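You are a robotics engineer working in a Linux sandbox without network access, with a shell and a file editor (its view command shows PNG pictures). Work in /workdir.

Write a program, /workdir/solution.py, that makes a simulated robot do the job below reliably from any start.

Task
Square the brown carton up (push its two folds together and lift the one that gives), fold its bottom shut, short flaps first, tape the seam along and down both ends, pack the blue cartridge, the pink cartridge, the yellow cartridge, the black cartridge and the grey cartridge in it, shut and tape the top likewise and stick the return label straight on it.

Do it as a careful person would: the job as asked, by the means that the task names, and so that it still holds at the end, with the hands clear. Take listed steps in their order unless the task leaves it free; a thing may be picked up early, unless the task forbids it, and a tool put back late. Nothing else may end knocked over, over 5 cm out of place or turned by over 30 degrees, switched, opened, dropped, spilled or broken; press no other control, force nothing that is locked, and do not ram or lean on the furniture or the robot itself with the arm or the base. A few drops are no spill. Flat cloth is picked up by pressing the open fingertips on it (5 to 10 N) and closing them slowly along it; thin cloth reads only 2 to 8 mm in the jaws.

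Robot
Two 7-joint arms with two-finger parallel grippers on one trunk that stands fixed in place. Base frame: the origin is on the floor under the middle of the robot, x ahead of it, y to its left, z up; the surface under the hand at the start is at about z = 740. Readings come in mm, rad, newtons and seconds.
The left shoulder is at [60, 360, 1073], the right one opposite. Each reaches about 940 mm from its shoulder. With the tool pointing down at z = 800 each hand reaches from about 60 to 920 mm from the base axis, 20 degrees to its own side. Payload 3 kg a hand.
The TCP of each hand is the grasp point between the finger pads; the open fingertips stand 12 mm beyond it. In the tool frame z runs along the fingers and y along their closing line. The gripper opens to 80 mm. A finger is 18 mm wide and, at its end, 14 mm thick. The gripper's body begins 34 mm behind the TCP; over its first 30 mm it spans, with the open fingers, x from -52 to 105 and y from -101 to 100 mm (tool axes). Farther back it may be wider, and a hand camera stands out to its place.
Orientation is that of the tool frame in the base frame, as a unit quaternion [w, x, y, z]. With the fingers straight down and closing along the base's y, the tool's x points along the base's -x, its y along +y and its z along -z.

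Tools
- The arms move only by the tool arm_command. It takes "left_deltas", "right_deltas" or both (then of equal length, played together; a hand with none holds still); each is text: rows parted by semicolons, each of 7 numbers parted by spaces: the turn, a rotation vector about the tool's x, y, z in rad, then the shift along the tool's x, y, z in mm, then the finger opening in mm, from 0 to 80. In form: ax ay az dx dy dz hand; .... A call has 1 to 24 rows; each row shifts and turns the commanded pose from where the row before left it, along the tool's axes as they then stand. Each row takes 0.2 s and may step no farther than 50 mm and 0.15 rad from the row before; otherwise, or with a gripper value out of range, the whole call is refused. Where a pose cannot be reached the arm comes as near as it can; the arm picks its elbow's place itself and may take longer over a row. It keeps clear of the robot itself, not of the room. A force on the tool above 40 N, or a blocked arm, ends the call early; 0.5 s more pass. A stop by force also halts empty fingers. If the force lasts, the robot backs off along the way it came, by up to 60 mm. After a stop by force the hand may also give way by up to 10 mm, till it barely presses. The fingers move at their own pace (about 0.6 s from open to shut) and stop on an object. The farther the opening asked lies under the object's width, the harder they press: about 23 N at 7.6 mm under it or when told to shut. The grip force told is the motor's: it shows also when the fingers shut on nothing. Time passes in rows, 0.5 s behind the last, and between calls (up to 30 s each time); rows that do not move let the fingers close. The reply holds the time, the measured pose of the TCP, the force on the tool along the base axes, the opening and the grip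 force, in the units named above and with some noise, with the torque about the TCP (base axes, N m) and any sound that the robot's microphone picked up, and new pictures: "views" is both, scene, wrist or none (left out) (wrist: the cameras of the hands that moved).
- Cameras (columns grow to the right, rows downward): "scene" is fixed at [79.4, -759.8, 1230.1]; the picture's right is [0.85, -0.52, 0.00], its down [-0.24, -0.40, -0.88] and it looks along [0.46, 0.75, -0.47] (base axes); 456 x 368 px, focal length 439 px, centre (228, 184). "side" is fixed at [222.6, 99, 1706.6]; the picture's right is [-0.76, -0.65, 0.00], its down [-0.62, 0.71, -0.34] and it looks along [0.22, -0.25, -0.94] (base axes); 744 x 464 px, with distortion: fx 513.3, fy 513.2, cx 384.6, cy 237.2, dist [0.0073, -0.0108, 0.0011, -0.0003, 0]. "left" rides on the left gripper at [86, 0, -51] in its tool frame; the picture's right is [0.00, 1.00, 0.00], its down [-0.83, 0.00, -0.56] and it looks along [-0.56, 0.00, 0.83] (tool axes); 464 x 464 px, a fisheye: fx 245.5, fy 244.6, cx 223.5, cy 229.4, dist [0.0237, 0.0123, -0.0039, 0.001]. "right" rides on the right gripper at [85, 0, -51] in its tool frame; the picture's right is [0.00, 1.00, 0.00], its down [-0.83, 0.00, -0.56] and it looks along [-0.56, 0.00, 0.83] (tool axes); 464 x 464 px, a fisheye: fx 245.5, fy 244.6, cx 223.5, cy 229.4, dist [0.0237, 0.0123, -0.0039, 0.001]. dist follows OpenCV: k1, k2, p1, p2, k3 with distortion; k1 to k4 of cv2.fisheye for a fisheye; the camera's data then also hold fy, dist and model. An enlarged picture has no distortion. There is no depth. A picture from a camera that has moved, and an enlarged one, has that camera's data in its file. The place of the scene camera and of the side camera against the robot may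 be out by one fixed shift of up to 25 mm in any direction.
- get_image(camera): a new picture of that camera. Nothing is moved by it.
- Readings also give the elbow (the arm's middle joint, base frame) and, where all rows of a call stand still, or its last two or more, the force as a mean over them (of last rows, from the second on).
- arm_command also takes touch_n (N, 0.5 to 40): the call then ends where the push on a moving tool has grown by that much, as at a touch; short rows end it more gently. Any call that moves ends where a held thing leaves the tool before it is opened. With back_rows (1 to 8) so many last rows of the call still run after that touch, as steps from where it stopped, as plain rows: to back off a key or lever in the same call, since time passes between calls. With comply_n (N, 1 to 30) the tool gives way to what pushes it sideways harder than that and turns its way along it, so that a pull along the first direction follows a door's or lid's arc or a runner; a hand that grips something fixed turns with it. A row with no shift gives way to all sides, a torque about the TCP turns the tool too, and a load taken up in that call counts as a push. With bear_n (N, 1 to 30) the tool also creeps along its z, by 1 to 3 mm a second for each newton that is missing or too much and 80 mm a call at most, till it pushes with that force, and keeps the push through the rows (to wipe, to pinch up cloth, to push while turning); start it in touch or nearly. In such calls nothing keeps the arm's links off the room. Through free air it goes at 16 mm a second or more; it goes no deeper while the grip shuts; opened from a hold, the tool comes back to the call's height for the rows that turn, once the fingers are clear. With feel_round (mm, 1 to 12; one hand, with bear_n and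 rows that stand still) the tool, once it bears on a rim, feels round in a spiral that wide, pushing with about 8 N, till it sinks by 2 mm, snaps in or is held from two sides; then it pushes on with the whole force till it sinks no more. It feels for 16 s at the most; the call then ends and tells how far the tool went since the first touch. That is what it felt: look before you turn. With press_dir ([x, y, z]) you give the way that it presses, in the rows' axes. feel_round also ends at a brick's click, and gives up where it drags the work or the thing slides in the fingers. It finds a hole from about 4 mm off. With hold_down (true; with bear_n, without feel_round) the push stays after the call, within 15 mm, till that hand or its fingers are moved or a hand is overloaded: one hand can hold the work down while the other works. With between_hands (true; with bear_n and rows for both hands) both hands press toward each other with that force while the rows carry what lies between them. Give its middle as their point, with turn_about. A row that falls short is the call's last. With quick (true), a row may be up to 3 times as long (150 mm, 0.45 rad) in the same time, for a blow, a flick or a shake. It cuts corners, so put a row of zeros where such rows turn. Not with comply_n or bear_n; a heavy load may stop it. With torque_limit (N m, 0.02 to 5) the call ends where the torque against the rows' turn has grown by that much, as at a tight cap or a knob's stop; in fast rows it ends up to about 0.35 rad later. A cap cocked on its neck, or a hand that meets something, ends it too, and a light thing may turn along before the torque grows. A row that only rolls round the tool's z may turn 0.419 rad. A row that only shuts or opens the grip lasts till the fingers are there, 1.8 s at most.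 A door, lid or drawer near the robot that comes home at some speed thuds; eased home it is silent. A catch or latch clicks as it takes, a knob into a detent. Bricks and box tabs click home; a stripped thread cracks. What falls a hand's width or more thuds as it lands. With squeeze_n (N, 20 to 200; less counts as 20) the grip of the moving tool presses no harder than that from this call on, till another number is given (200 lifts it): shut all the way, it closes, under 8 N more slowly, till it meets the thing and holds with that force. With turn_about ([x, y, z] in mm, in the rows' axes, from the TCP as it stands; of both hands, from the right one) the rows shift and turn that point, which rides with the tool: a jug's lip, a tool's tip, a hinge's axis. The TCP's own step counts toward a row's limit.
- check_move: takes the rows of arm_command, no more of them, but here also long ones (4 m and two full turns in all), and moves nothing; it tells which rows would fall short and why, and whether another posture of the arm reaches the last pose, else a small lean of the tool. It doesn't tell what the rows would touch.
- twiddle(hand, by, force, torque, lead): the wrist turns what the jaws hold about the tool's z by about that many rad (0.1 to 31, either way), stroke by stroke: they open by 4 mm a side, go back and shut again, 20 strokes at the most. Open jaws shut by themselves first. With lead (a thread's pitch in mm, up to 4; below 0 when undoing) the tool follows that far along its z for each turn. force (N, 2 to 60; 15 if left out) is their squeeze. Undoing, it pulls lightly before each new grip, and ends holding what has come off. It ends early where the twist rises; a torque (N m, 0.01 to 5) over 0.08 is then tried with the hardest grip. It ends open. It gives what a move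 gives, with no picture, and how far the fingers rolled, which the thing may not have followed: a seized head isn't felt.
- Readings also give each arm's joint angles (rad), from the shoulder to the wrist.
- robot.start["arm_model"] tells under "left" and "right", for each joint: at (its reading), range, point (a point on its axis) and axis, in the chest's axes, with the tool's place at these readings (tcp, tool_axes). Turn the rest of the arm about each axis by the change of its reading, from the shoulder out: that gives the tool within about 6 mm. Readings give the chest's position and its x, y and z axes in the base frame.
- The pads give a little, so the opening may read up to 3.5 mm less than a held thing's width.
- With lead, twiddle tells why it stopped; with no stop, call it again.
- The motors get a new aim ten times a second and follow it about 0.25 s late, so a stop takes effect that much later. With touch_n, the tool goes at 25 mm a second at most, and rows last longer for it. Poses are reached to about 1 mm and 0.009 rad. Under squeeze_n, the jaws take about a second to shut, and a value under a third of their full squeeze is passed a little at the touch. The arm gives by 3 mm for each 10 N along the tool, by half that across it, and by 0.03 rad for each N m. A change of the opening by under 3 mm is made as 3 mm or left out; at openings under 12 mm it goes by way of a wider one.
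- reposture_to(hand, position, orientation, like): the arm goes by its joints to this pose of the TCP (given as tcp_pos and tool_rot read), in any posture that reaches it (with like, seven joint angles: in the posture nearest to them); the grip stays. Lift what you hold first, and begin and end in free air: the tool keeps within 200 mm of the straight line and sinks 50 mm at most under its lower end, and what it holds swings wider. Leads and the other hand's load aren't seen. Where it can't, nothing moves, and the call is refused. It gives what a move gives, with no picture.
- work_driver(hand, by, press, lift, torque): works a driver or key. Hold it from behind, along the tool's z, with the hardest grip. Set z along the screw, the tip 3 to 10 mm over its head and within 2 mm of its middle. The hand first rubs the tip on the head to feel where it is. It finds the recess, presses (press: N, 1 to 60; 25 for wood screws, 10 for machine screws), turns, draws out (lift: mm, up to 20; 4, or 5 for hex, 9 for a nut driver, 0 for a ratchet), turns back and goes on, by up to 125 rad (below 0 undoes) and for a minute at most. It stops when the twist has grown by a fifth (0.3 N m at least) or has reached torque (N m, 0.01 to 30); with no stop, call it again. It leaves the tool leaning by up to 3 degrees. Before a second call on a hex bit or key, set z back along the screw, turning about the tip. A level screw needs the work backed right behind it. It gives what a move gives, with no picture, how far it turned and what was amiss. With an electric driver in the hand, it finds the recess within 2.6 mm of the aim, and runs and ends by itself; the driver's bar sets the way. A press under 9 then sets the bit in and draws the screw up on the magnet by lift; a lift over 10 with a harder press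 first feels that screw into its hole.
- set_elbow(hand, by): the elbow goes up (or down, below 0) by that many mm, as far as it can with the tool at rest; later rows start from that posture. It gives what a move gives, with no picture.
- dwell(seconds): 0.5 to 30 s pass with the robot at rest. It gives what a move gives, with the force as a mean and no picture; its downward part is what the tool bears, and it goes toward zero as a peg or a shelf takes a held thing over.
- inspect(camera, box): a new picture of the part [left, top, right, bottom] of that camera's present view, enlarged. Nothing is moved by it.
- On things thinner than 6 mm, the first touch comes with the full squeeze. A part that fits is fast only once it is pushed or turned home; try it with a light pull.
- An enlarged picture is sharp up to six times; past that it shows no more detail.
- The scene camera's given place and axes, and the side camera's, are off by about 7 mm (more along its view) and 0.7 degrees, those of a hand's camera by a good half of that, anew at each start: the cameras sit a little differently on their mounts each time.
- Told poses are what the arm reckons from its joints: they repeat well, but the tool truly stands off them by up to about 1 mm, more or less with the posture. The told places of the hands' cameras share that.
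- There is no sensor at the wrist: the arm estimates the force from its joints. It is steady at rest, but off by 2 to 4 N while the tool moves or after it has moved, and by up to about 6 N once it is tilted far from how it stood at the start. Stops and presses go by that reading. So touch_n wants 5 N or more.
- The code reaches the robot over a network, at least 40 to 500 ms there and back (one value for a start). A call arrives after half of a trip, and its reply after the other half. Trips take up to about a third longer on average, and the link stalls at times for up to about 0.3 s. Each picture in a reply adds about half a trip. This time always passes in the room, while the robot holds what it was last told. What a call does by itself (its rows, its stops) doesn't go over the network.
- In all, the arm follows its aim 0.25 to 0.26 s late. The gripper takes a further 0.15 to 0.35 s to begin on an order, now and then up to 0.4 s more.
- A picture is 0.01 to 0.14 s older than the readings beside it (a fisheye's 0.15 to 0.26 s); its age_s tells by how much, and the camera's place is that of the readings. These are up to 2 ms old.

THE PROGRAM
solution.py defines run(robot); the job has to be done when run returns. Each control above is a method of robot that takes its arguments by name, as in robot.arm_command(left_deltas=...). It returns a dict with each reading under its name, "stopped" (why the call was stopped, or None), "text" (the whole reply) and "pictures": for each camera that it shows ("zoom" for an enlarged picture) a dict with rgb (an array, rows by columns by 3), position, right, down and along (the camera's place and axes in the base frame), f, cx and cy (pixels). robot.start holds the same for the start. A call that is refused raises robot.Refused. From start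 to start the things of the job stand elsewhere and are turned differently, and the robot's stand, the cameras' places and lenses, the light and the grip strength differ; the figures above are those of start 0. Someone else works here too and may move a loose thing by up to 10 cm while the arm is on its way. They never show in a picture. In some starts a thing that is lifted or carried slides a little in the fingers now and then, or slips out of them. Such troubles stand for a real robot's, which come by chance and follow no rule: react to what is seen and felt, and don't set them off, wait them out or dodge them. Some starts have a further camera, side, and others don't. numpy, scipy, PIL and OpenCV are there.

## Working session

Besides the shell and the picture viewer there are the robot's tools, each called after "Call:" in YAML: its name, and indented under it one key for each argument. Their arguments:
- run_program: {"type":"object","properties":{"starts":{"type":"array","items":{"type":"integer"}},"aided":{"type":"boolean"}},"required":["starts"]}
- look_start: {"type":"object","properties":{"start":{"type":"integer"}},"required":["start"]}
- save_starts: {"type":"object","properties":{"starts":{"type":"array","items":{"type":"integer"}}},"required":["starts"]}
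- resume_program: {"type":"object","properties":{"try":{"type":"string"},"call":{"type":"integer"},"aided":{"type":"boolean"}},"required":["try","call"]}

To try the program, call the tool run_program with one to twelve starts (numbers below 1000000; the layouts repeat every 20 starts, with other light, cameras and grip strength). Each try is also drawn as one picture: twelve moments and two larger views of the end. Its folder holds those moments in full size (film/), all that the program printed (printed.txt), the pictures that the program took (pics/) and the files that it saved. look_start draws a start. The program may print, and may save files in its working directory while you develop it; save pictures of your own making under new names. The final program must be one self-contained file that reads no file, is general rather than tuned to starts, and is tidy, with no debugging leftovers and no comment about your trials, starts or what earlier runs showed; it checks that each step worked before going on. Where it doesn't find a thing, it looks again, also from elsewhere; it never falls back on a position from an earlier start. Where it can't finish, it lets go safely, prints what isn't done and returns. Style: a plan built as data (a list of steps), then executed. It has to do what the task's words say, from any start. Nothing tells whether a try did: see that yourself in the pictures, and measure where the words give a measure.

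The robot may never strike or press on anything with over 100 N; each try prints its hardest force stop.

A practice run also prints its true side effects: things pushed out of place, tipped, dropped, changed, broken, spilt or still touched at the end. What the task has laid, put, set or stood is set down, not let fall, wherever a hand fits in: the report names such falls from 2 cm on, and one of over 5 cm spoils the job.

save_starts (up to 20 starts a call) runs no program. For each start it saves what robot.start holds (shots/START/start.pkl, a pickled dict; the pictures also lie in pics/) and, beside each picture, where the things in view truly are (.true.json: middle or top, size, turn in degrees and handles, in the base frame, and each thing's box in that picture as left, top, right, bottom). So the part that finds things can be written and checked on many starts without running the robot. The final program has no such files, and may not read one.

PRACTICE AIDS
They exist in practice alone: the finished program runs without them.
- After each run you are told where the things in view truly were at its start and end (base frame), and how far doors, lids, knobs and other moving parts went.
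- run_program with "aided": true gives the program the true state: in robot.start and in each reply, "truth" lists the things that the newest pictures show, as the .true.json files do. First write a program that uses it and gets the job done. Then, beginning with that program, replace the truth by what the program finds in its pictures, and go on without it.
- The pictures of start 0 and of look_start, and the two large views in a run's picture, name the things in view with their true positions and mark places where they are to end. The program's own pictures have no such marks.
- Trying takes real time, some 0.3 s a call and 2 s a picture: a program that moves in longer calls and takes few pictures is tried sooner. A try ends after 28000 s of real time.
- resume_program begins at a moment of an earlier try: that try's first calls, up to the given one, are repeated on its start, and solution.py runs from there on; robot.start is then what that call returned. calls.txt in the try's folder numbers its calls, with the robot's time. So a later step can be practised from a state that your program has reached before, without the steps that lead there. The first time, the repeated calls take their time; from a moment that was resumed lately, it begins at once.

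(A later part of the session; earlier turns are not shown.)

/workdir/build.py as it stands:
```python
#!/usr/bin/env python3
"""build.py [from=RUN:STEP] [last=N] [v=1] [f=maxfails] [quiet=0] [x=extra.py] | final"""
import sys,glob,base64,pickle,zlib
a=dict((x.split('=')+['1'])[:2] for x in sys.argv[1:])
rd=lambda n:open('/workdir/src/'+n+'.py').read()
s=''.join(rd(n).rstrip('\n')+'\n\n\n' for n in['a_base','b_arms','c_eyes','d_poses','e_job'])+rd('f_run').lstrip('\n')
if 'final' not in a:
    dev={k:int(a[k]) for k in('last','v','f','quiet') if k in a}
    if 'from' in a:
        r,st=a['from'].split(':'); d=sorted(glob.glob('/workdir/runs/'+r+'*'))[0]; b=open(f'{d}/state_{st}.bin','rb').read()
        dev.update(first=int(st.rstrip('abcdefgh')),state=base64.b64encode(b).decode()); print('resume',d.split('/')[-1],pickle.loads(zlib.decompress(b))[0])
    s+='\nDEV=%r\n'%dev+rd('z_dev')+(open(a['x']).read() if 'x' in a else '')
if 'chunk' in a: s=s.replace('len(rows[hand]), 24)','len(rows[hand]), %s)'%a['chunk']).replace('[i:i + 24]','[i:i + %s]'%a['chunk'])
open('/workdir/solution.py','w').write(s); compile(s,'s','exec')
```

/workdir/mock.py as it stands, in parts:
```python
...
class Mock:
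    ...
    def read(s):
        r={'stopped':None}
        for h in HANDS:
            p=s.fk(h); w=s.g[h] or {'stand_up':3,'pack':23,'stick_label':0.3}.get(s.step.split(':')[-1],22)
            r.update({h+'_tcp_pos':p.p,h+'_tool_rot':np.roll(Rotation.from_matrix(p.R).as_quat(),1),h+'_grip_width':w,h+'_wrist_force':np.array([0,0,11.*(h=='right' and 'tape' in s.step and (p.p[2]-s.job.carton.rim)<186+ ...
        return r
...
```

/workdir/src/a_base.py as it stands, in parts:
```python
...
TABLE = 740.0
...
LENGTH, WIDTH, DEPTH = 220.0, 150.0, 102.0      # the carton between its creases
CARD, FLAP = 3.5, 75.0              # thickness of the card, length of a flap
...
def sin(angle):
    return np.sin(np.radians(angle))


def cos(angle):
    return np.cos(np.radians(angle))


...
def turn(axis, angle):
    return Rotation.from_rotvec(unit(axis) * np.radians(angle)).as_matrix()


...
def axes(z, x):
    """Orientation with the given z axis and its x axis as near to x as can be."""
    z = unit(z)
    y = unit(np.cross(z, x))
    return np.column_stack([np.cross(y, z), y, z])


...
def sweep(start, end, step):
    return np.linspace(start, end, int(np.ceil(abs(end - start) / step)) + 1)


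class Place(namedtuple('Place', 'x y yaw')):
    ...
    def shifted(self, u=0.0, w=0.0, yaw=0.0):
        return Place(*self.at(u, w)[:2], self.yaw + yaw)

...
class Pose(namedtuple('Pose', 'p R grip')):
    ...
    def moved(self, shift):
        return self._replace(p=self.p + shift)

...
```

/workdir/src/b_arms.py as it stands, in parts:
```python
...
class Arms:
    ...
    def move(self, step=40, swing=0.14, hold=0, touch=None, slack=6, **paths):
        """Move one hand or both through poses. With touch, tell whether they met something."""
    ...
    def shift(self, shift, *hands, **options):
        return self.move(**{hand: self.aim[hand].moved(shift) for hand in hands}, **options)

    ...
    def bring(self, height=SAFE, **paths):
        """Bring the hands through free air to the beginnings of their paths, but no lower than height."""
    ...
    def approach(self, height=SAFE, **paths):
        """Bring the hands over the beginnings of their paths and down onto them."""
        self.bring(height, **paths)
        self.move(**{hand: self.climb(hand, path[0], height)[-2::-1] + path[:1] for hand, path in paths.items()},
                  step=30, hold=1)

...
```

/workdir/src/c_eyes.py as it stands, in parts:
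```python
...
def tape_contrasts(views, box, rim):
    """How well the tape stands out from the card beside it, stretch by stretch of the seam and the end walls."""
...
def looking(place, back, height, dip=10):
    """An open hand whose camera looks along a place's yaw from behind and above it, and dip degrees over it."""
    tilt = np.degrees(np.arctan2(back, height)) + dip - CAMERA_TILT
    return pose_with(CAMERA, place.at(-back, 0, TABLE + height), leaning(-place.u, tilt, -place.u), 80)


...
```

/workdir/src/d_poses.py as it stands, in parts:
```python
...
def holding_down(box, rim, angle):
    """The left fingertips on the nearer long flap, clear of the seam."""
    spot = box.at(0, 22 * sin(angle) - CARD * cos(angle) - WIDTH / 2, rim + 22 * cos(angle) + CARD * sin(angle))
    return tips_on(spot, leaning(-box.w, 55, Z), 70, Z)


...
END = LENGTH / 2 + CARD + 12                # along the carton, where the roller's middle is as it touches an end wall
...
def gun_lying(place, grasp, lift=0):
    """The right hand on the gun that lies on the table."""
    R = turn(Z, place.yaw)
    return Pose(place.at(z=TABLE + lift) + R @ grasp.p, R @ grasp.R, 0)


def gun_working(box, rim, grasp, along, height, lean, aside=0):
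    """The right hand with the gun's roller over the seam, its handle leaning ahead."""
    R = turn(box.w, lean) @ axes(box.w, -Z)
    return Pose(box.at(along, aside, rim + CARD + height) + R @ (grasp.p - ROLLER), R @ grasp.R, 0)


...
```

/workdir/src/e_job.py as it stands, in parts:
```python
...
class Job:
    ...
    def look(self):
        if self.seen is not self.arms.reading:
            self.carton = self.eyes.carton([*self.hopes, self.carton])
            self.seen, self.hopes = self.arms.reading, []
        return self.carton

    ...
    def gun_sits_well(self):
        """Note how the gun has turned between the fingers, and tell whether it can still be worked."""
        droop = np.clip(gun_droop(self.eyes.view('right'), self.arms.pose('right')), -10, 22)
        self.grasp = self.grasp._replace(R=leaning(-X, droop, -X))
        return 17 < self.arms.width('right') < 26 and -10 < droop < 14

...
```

View /workdir/v/m.png

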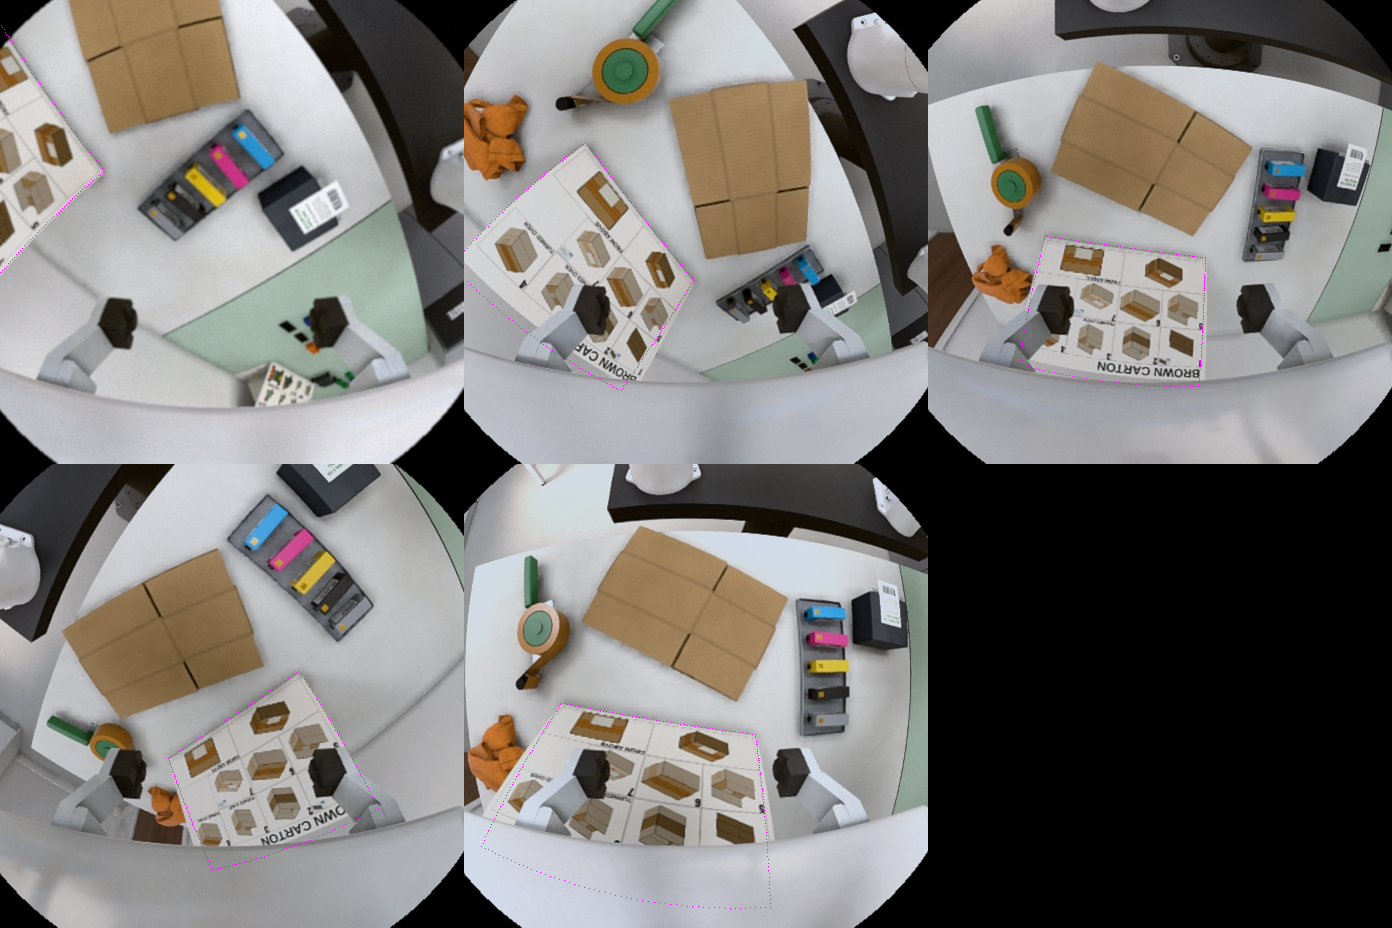

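```bash
cd /workdir
python3 - <<'E'
s=open('src/d_poses.py').read()
s=s.replace("lean, aside=0):","lean, aside=0, bank=0):").replace("R = turn(box.w, lean) @ axes(box.w, -Z)","R = turn(box.u, bank) @ turn(box.w, lean) @ axes(box.w, -Z)")
open('src/d_poses.py','w').write(s)
E
cat > x1.py <<'E'
def extra(job, robot):
    arms, carton = job.arms, job.carton
    box, rim, start = carton.place, carton.rim, 32
    job.gun_home = job.gun
    def poses(stations): return [gun_working(box, rim, job.grasp, *s) for s in stations]
    def run(*stations, step, swing=0.14): arms.move(right=poses(stations), step=step, swing=swing, hold=2)
    holding = [holding_down(box, rim, angle) for angle in sweep(start, 90, 8)]
    arms.approach(left=[holding[0].moved(Z * 15), *holding])
    arms.move(left=holding + [holding[-1].moved(Z * -9)], step=4, hold=2)
    arms.bring(rim + 330, right=poses([(0, 130, 0), (-END - 15, 60, -30), (-END, -35, -30), (-104, 10, 5), (106, 22, 5), (END + 6, 22, 65), (END - 4, -38, 65)]))
    job.gun_sits_well(); job.grasp = job.grasp.moved(-X * 2)
    shutting = [(-104, 12 + FLAP * cos(angle), 5, WIDTH / 2 + 4 - FLAP * sin(angle)) for angle in sweep(start, 82, 8)]
    run((-104, shutting[0][1] + 20, *shutting[0][2:]), step=20)
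    run(*shutting, (-104, 10, 5), step=5); run((106, 10, 5), step=8); run((106, 30, 5), (60, 130, 0), step=20)
    for lean, bank in ((-7, 30), (-10, 20), (-16, 20), (-25, 20), (-10, 10), (-10, 0)):
        print('variant', lean, bank)
        run((-END - 15, 90, lean, 0, bank), (-END - 12, -35, lean, 0, bank), step=20)
        run((-END + 7, -35, lean, 0, bank), step=3)
        run((-END + 7, -13, lean, 0, bank), step=3)
        run((-END - 8, -4, lean, 0, bank), (-END - 8, 60, lean, 0, bank), (100, 160, 0), step=15)
        arms.shift(Z * 30, 'left')
        arms.bring(rim + 330, right=[gun_lying(job.gun, job.grasp)])
        v = job.eyes.look(left=looking(box.shifted(yaw=0), 300, rim - TABLE + 190))['left']
        c = list(tape_contrasts({'left': v, 'right': v}, box, rim).values())
        if min(c[12:14]) > 0.3: break
        arms.approach(left=[holding[-1].moved(Z * 15), holding[-1]])
        arms.move(left=holding[-1].moved(Z * -9), step=4, hold=2)
        arms.bring(rim + 330, right=poses([(0, 130, 0), (-END - 15, 60, -30), (-END, -35, -30), (-104, 10, 5), (106, 22, 5), (END + 6, 22, 65), (END - 4, -38, 65)]))
        job.gun_sits_well()
E
./build.py from=079_start0:21 last=20 x=x1.py v=1
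```

```text
resume 079_start0 393
```

Call:
resume_program:
  try: "079_start0"
  call: 393
  aided: true

```text
start 0: the program ran to its end; ended at 988 s after 44 calls; force stops 0; side effects: return gun is still touched; pink cartridge was let fall 2 cm into its place; picture: runs/084_start0/film.png
truly, at the start (base frame, mm): brown carton middle [444.0, -182.0, 742.0], turned -102.0 degrees; blue cartridge middle [345.0, 84.0, 764.0], turned -92.0 degrees; brown carton inside top [400.0, -173.0, 818.0], turned -102.0 degrees; pink cartridge middle [400.0, 80.0, 764.0], turned -97.0 degrees; yellow cartridge middle [456.0, 77.0, 764.0], turned -93.0 degrees; black cartridge middle [512.0, 73.0, 764.0], turned -91.0 degrees; grey cartridge middle [568.0, 69.0, 764.0], turned -96.0 degrees; return label middle [496.0, 255.0, 815.0], turned -115.0 degrees; label feeder middle [526.0, 241.0, 777.0], turned -115.0 degrees; brown carton left top flap middle [534.0, -165.0, 748.0], turned to 0.0 degrees (shut 90.0, open 0.0); brown carton front top flap middle [531.0, -200.0, 742.0], turned to 0.0 degrees (shut 90.0, open 0.0); brown carton left wall middle [451.0, -148.0, 748.0], turned to 2.0 degrees (shut 90.0, open 0.0); brown carton back top flap middle [501.0, -347.0, 751.0], turned to 0.0 degrees (shut 90.0, open 0.0); brown carton back wall middle [414.0, -329.0, 751.0], turned to 178.0 degrees (shut 90.0, open 0.0); brown carton right top flap middle [490.0, -381.0, 744.0], turned to -0.0 degrees (shut 90.0, open 0.0); brown carton left bottom flap middle [368.0, -131.0, 748.0], turned to 0.0 degrees (shut 90.0, open 0.0)
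truly, at the end (base frame, mm): brown carton middle [488.0, -379.0, 792.0], turned -140.0 degrees; blue cartridge middle [474.0, -358.0, 765.0], turned -141.0 degrees; pink cartridge middle [458.0, -340.0, 765.0], turned -141.0 degrees; return label middle [496.0, 255.0, 815.0], turned -115.0 degrees; green tape gun middle [509.0, -519.0, 1172.0], turned -11.0 degrees; brown carton left top flap middle [494.0, -276.0, 839.0], turned to 90.0 degrees (shut 90.0, open 0.0); brown carton left wall middle [522.0, -251.0, 792.0], turned to 87.6 degrees (shut 90.0, open 0.0); brown carton front top flap middle [463.0, -350.0, 843.0], turned to 89.7 degrees (shut 90.0, open 0.0); brown carton back top flap middle [409.0, -294.0, 843.0], turned to 90.3 degrees (shut 90.0, open 0.0); brown carton back wall middle [385.0, -265.0, 792.0], turned to 92.4 degrees (shut 90.0, open 0.0); carton leaflet middle [828.0, -72.0, 873.0], turned -74.0 degrees; brown carton right top flap middle [379.0, -368.0, 839.0], turned to 90.0 degrees (shut 90.0, open 0.0); brown carton right wall middle [350.0, -394.0, 792.0], turned to 87.6 degrees (shut 90.0, open 0.0); brown carton right bottom flap middle [379.0, -368.0, 745.0], turned to 89.7 degrees (shut 90.0, open 0.0); cartridge tray middle [456.0, 77.0, 747.0], turned -94.0 degrees
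truly, parts that move: brown carton left top flap turns from 90 (shut) to 0 (open) degrees: 0 at the start, 0 to 90 on the way, 90 at the end; brown carton front top flap turns from 90 (shut) to 0 (open) degrees: 0 at the start, 0 to 89.9 on the way, 89.7 at the end; brown carton left wall turns from 90 (shut) to 0 (open) degrees: 2 at the start, 2 to 87.6 on the way, 87.6 at the end; brown carton back top flap turns from 90 (shut) to 0 (open) degrees: 0 at the start, 0 to 90.3 on the way, 90.3 at the end; brown carton back wall turns from 90 (shut) to 0 (open) degrees: 178 at the start, 92.4 to 178 on the way, 92.4 at the end; brown carton right top flap turns from 90 (shut) to 0 (open) degrees: -0 at the start, -0 to 90 on the way, 90 at the end; brown carton left bottom flap turns from 90 (shut) to 0 (open) degrees: 0 at the start, 0 to 89.7 on the way, 89.7 at the end; brown carton right wall turns from 90 (shut) to 0 (open) degrees: 87.6 at the start, 87.6 to 87.6 on the way, 87.6 at the end
] g22.1 
   424 r [ 462 -302 1174] F[ 1  3 -7] g22.1 
    425 droop 2.9 true 3.0 c [-32.8  16.9   2.6] grasp 52.0
variant -10 20
   426 r [ 555 -153  965] F[ 2  2 -6] g22.1 
   427 r [ 541 -165  966] F[ 4  4 -6] g22.3 
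   428 r [ 541 -165  987] F[ 4  6 -6] g22.3 
   429 r [ 411 -335 1160] F[ 0  4 -6] g22.1 
   430 r [ 385 -366 1178] F[ 1  4 -5] g22.1 
   432 r [ 420 -437 1176] F[ 0  2 -4] g22.1 
   433 r [ 473 -529 1173] F[ 1  1 -4] g22.1 
    437 tape 3 5 6 7 7 7 7 7 7 7 7 8 5 5 7 7
                                                                                                                                                                                                                                                                                                                                                                                                                                                                                                                                                                                                                                                                                                                                                                                                                                                                                                                                                                                                                                                                                                                                                                                                                                                                                                                                                                                                                                                                                                                                                                                                                                                                                                                                                                                                                                                                                                                                                                                                                                                                                
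END t987
```

```bash
cd /workdir; grep -v '^ *$' runs/084_start0/printed.txt | sed 's/  */ /g' | cut -c1-130 | grep -v "F\[.* -[4-8]\] g22.1"
```

```text
 397 l [ 400 -279 858] F[-1 4 15] g70.0 
 401 droop 3.5 true 0.6 c [-32.4 16.3 0.6] grasp 54.0
 403 r [ 530 -246 1032] F[0 3 4] g22.1 
 404 r [ 387 -364 1032] F[2 5 2] g22.1 
 405 r [ 369 -378 1032] F[1 4 0] g22.1 
variant -7 30
 409 r [ 517 -146 979] F[ 3 3 -5] g22.2 
 418 tape 3 5 6 7 7 7 7 7 7 7 7 7 0 0 7 7
 422 l [ 400 -279 859] F[ 0 2 15] g69.9 
 425 droop 2.9 true 3.0 c [-32.8 16.9 2.6] grasp 52.0
variant -10 20
 427 r [ 541 -165 966] F[ 4 4 -6] g22.3 
 428 r [ 541 -165 987] F[ 4 6 -6] g22.3 
 437 tape 3 5 6 7 7 7 7 7 7 7 7 8 5 5 7 7
END t987 
```

```bash
cd /workdir; ls; wc -l src/*
```

```text
bev.py
bik.py
build.py
kin.py
last.sh
leaflets.pkl
lg.sh
lib0.py
lz.sh
mock.py
mont.py
mounts.pkl
mounts2.pkl
o1.py
o10.py
o11.py
o2.py
o3.py
o4.py
o5.py
o6.py
o7.py
o8.py
o9.py
off.py
old
pics
rl.py
runs
scan1.py
scan2.py
shots
solution.py
src
start0
sv.py
t1.py
t2.py
t3.py
t4.py
t5.py
t6.py
tri.py
v
ve.py
x1.py
  159 src/a_base.py
  214 src/b_arms.py
  515 src/c_eyes.py
  154 src/d_poses.py
  445 src/e_job.py
   28 src/f_run.py
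   17 src/t_truth.py
  117 src/z_dev.py
 1649 total
```

```bash
cd /workdir; cat src/a_base.py src/b_arms.py
```

```text
"""Square up a flat carton, tape its bottom, pack five cartridges, tape its top and label it.

Lengths are in mm, angles in degrees and forces in N, all in the robot's base frame.
"""
import itertools
from collections import Counter, namedtuple

import cv2
import numpy as np
from scipy.optimize import least_squares
from scipy.spatial.transform import Rotation

# ------------------------------------------------------------------ sizes

TABLE = 740.0
SAFE = TABLE + 330                  # a hand at this height clears everything on the table
LENGTH, WIDTH, DEPTH = 220.0, 150.0, 102.0      # the carton between its creases
CARD, FLAP = 3.5, 75.0              # thickness of the card, length of a flap
RIM_INVERTED = TABLE + FLAP + DEPTH     # creases of the upper long flaps, bottom up
RIM_UPRIGHT = TABLE + CARD + DEPTH - 2      # the same, standing on its shut bottom
SHORT_DROP = 4.0                    # the short flaps are creased this much lower
CARTRIDGE = np.array([84.0, 24.0, 40.0])
CARTRIDGE_TOP = TABLE + 44          # as it stands in the tray
CHIP = 31.0                         # its gold chip lies this far from the middle of its top
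HANDLE = 20.0                       # width of the top of the tape gun's handle
LABEL = np.array([100.0, 64.0])
LABEL_HEIGHT = TABLE + 75           # of the label in its feeder
TIP = 12.0                          # the fingertips stand this far beyond the TCP
FINGER = 14.0                       # thickness of a fingertip
WRIST = 210.0, 88.0                 # the wrist's middle lies this far behind the TCP and off the tool's axis
REACH = 700.0                       # from the shoulder to the wrist's middle
CAMERA = np.array([86.0, 0.0, -51.0])       # in the tool frame
CAMERA_TILT = 34.0                  # its view leans this far from the fingers toward the tool's -x
COLOURS = ('blue', 'pink', 'yellow', 'black', 'grey')
ATTEMPTS = 4                        # at any one step
HANDS = ('left', 'right')
SIDE = {'left': -1, 'right': 1}
PARKED = {'left': np.array([480, 400, SAFE + 20]), 'right': np.array([400, -650, SAFE + 20])}
X, Y, Z = np.eye(3)


class Trouble(Exception):
    """A step did not work."""


def require(condition, complaint):
    if not condition:
        raise Trouble(complaint)


# ------------------------------------------------------------------ geometry

def sin(angle):
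    return np.sin(np.radians(angle))


def cos(angle):
    return np.cos(np.radians(angle))


def wrap(angle, period=360):
    return (angle + period / 2) % period - period / 2


def unit(vector):
    return np.asarray(vector, float) / np.linalg.norm(vector)


def heading(yaw):
    return np.array([cos(yaw), sin(yaw), 0.0])


def yaw_of(vector):
    return np.degrees(np.arctan2(vector[1], vector[0]))


def turn(axis, angle):
    return Rotation.from_rotvec(unit(axis) * np.radians(angle)).as_matrix()


def rotation_vector(matrix):
    return Rotation.from_matrix(matrix).as_rotvec()


def axes(z, x):
    """Orientation with the given z axis and its x axis as near to x as can be."""
    z = unit(z)
    y = unit(np.cross(z, x))
    return np.column_stack([np.cross(y, z), y, z])


def leaning(toward, tilt, x):
    """Orientation of a hand that points down and leans its wrist toward a direction."""
    return axes(-Z * cos(tilt) - toward * sin(tilt), x)


def sweep(start, end, step):
    return np.linspace(start, end, int(np.ceil(abs(end - start) / step)) + 1)


class Place(namedtuple('Place', 'x y yaw')):
    """A place on the table with its axes: u along the yaw and w to the left of it."""

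    @property
    def u(self):
        return heading(self.yaw)

    @property
    def w(self):
        return heading(self.yaw + 90)

    def at(self, u=0.0, w=0.0, z=0.0):
        return np.array([self.x, self.y, z]) + self.u * u + self.w * w

    def shifted(self, u=0.0, w=0.0, yaw=0.0):
        return Place(*self.at(u, w)[:2], self.yaw + yaw)

    def toward(self, other, share):
        return Place(*(a + (b - a) * share for a, b in zip(self, other)))

    def distance(self, other):
        return np.hypot(self.x - other.x, self.y - other.y)

    def near(self, other, distance, angle):
        return self.distance(other) < distance and abs(wrap(self.yaw - other.yaw)) < angle


class Pose(namedtuple('Pose', 'p R grip')):
    """Position, orientation and opening of a hand."""

    def moved(self, shift):
        return self._replace(p=self.p + shift)

    def raised(self, height):
        return self.moved(Z * max(0.0, height - self.p[2]))

    def opened(self, grip):
        return self._replace(grip=grip)

    def point(self, local):
        return self.p + self.R @ local


def pose_with(local, point, R, grip):
    """The pose that puts a point given in the tool frame on a point in the room."""
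    return Pose(point - R @ np.asarray(local, float), R, grip)


def tips_on(point, R, grip, normal):
    """The pose in which both fingertips touch a surface with their edges on both sides of a point."""
    edge = -8 * np.clip(normal @ R[:, 0] / 0.15, -1, 1)
    return pose_with((edge, 0, TIP - 1), point, R, grip)


def by_hand(pairs):
    """Turn a list of {hand: pose} into {hand: list of poses}."""
    return {hand: [pair[hand] for pair in pairs] for hand in pairs[0]}


# ------------------------------------------------------------------ arms

class Kinematics:
    """Chooses postures of one arm that stay away from its joint limits."""

    def __init__(self, model, chest):
        self.rest = np.array(model['at'])
        self.points = np.array(model['point']) + chest
        self.axes = np.array([unit(axis) for axis in model['axis']])
        self.tcp = np.array(model['tcp']) + chest
        self.tool = np.array(model['tool_axes']).T
        self.low, self.high = np.array(model['range']).T
        self.skew = np.array([np.cross(np.eye(3), axis) for axis in self.axes])

    def forward(self, q):
        """Tool position and orientation, joint points and joint axes for a stack of postures."""
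        angle = (q - self.rest)[..., None, None]
        turns = np.eye(3) + np.sin(angle) * self.skew + (1 - np.cos(angle)) * (self.skew @ self.skew)
        R, shift, points, directions = np.tile(np.eye(3), (len(q), 1, 1)), np.zeros((len(q), 3)), [], []
        for i, point in enumerate(self.points):
            points.append(R @ point + shift)
            directions.append(R @ self.axes[i])
            R = R @ turns[:, i]
            shift = points[-1] - R @ point
        return R @ self.tcp + shift, R @ self.tool, np.stack(points, 1), np.stack(directions, 1)

    def strain(self, q):
        """How awkward the postures are, and the gradient of that."""
        near = np.maximum(0, 0.6 - (q - self.low)) - np.maximum(0, 0.6 - (self.high - q))
        gradient = -6 * near
        gradient[:, 2] += 0.4 * q[:, 2]
        return 3 * (near ** 2).sum(1) + 0.2 * q[:, 2] ** 2, gradient

    def solve(self, pose, q, rounds):
        for k in range(rounds):
            p, R, points, directions = self.forward(q)
            error = np.c_[(pose.p - p) / 300, rotation_vector(pose.R @ R.transpose(0, 2, 1))]
            Jt = np.concatenate([np.cross(directions, p[:, None] - points) / 300, directions], 2)
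            J = Jt.transpose(0, 2, 1)
            inverse = Jt @ np.linalg.inv(J @ Jt + 1e-3 * np.eye(6))
            step = inverse @ error[..., None]
            if k < rounds - 4:
                step -= 0.25 * (np.eye(7) - inverse @ J) @ self.strain(q)[1][..., None]
            step = step[..., 0]
            step *= np.minimum(1, 0.4 / (np.abs(step).max(1, keepdims=True) + 1e-9))
            q = np.clip(q + step, self.low + 0.02, self.high - 0.02)
        return q, self.strain(q)[0] + 100 * np.linalg.norm(error, axis=1)

    def posture(self, poses):
        """The best posture in which to begin a path, and the worst strain along the path."""
        wrist = poses[0].point(-200 * Z) - self.points[0]
        swing = np.arctan2(wrist[1], wrist[0]) * self.axes[0, 2]
        seeds = [[swing, 0.3, 0, 2, bend, 1.2, roll] for bend in (-1.3, 0, 1.3) for roll in (-2.6, -0.8, 1.0)]
        first, worst = self.solve(poses[0], np.array(seeds), 40)
        q = first
        for pose in poses[1:]:
            q, strain = self.solve(pose, q, 16)
            worst = np.maximum(worst, strain)
        return first[worst.argmin()], worst.min()


class Arms:
    """Moves the hands through poses and keeps track of what they were told."""

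    def __init__(self, robot):
        self.robot = robot
        self.reading = robot.start
        chest = np.array(robot.start['chest position'], float)
        self.kinematics = {hand: Kinematics(robot.start['arm_model'][hand], chest) for hand in HANDS}
        self.aim = {hand: self.pose(hand) for hand in HANDS}

    def pose(self, hand):
        quaternion = np.roll(self.reading[hand + '_tool_rot'], -1)
        return Pose(np.array(self.reading[hand + '_tcp_pos'], float),
                    Rotation.from_quat(quaternion).as_matrix(), self.width(hand))

    def width(self, hand):
        return float(np.clip(self.reading[hand + '_grip_width'], 0, 80))

    def force(self, hand):
        return np.array(self.reading[hand + '_wrist_force'], float)

    def shoulder(self, hand):
        return self.kinematics[hand].points[0]

    def strain(self, **paths):
        return max(self.kinematics[hand].posture(path)[1] for hand, path in paths.items())

    def rows(self, paths, step, swing):
        """Cut the paths into rows of equal count for all hands."""
        rows = {hand: [] for hand in paths}
        now = {hand: self.aim[hand] for hand in paths}
        for goals in zip(*paths.values()):
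            goals = dict(zip(paths, goals))
            turns = {hand: rotation_vector(now[hand].R.T @ goals[hand].R) for hand in paths}
            count = int(np.ceil(max(max(np.linalg.norm(goals[hand].p - now[hand].p) / step,
                                        np.linalg.norm(turns[hand]) / swing, 1) for hand in paths)))
            for hand, goal in goals.items():
                R, part = now[hand].R, turns[hand] / count
                for _ in range(count):
                    rows[hand].append([*part, *R.T @ (goal.p - now[hand].p) / count, goal.grip])
                    R = R @ Rotation.from_rotvec(part).as_matrix()
            now = goals
        return rows

    def move(self, step=40, swing=0.14, hold=0, touch=None, slack=6, **paths):
        """Move one hand or both through poses. With touch, tell whether they met something."""
        paths = {hand: [path] if isinstance(path, Pose) else list(path) for hand, path in paths.items()}
        rows = self.rows(paths, step, swing)
        for hand, path in paths.items():
            rows[hand] += [[0] * 6 + [path[-1].grip]] * hold
        options = {'touch_n': touch} if touch else {}
        for i in range(0, len(rows[hand]), 24):
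            text = {hand + '_deltas': ';'.join(' '.join('%.5f' % v for v in row) for row in rows[hand][i:i + 24])
                    for hand in paths}
            self.reading = self.robot.arm_command(views='none', **text, **options)
            if self.reading['stopped']:
                for hand in HANDS:
                    grip = rows[hand][i][-1] if hand in paths else self.aim[hand].grip
                    self.aim[hand] = self.pose(hand).opened(grip)
                require(touch and 'as much as was asked' in self.reading['stopped'], self.reading['stopped'])
                return True
        for hand, path in paths.items():
            self.aim[hand] = path[-1]
        short = [hand for hand in paths if self.shortfall(hand) > slack]
        require(not short, 'the %s hand fell short of its pose' % ' and the '.join(short))
        return False

    def shortfall(self, hand):
        """How far a hand is from its aim, beyond what it gives under load. Its aim follows if it is far."""
        pose, aim = self.pose(hand), self.aim[hand]
        give = np.linalg.norm(self.force(hand))
        miss = max(np.linalg.norm(pose.p - aim.p) - 0.5 * give,
                   75 * np.linalg.norm(rotation_vector(pose.R.T @ aim.R)) - 0.25 * give)
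        if miss > 6:
            self.aim[hand] = pose.opened(aim.grip)
        return miss

    def shift(self, shift, *hands, **options):
        return self.move(**{hand: self.aim[hand].moved(shift) for hand in hands}, **options)

    def wait(self, seconds):
        self.reading = self.robot.dwell(seconds=seconds)

    def grip(self, hand, opening):
        self.move(**{hand: self.aim[hand].opened(opening)}, hold=4)
        return self.width(hand)

    def within_reach(self, hand, pose):
        """The pose, drawn toward the shoulder as far as it has to be for the arm to reach it with ease."""
        for _ in range(40):
            arm = pose.point(-WRIST[0] * Z) - self.shoulder(hand)
            along = arm @ pose.R[:, 2]
            if np.hypot(along, np.sqrt(arm @ arm - along ** 2) - WRIST[1]) < REACH:
                break
            pose = pose.moved(-5 * unit(arm * [1, 1, 0]))
        return pose

    def climb(self, hand, pose, height):
        """The way up from a pose to a height."""
        return [self.within_reach(hand, pose.raised(z)) for z in np.linspace(pose.p[2], height, 5)[1:]]

    def rise(self, *hands, height=SAFE):
        low = {hand: self.climb(hand, self.aim[hand], height) for hand in hands if self.aim[hand].p[2] < height - 1}
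        if low:
            self.move(**low, step=48, slack=80)

    def swing_to(self, hand, pose, posture):
        """Go by the joints to a pose, in a posture like the given one. Tell whether there is a way."""
        quaternion = np.roll(Rotation.from_matrix(pose.R).as_quat(), 1)
        grip = self.aim[hand].grip
        try:
            self.reading = self.robot.reposture_to(hand=hand, position=pose.p.tolist(),
                                                   orientation=quaternion.tolist(), like=posture.tolist())
        except self.robot.Refused:
            return False
        if self.reading['stopped']:
            self.aim[hand] = self.pose(hand).opened(grip)
            raise Trouble(self.reading['stopped'])
        self.aim[hand] = pose.opened(grip)
        return self.shortfall(hand) <= 6

    def travel(self, hand, pose, then):
        """Swing to a pose in a posture that suits the poses that follow; break a wide swing halfway."""
        kinematics = self.kinematics[hand]
        posture, _ = kinematics.posture([pose, *then[::max(1, len(then) // 8)], then[-1]])
        halfway = (posture + self.reading[hand + '_joint angles']) / 2
        p, R = (part[0] for part in kinematics.forward(halfway[None])[:2])
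        middle = (self.aim[hand].p + pose.p) / 2
        if np.linalg.norm(p - middle) > 160 or p[2] < min(self.aim[hand].p[2], pose.p[2]) - 35:
            self.swing_to(hand, self.within_reach(hand, Pose(p + (middle - p) / 3, R, 0).raised(middle[2])), halfway)
        return self.swing_to(hand, pose, posture)

    def bring(self, height=SAFE, **paths):
        """Bring the hands through free air to the beginnings of their paths, but no lower than height."""
        self.rise(*paths, height=height)
        goals = {hand: self.within_reach(hand, path[0].raised(height)) for hand, path in paths.items()}
        waiting = list(paths)
        for aside in (0, 0, 80, 80, 160, 160):
            waiting = [hand for hand in waiting
                       if not self.travel(hand, goals[hand].moved(-SIDE[hand] * aside * Y), paths[hand])]
        require(not waiting, 'there is no way for the %s hand' % ' and the '.join(waiting))
        if any(np.linalg.norm(self.aim[hand].p - goal.p) > 1 for hand, goal in goals.items()):
            self.move(**goals, slack=60)

    def approach(self, height=SAFE, **paths):
        """Bring the hands over the beginnings of their paths and down onto them."""
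        self.bring(height, **paths)
        self.move(**{hand: self.climb(hand, path[0], height)[-2::-1] + path[:1] for hand, path in paths.items()},
                  step=30, hold=1)

    def park(self, *hands):
        homes = {hand: Pose(PARKED[hand], axes(-Z, -X), self.aim[hand].grip) for hand in hands}
        self.bring(**{hand: [home] for hand, home in homes.items() if np.linalg.norm(self.aim[hand].p - home.p) > 1})
```

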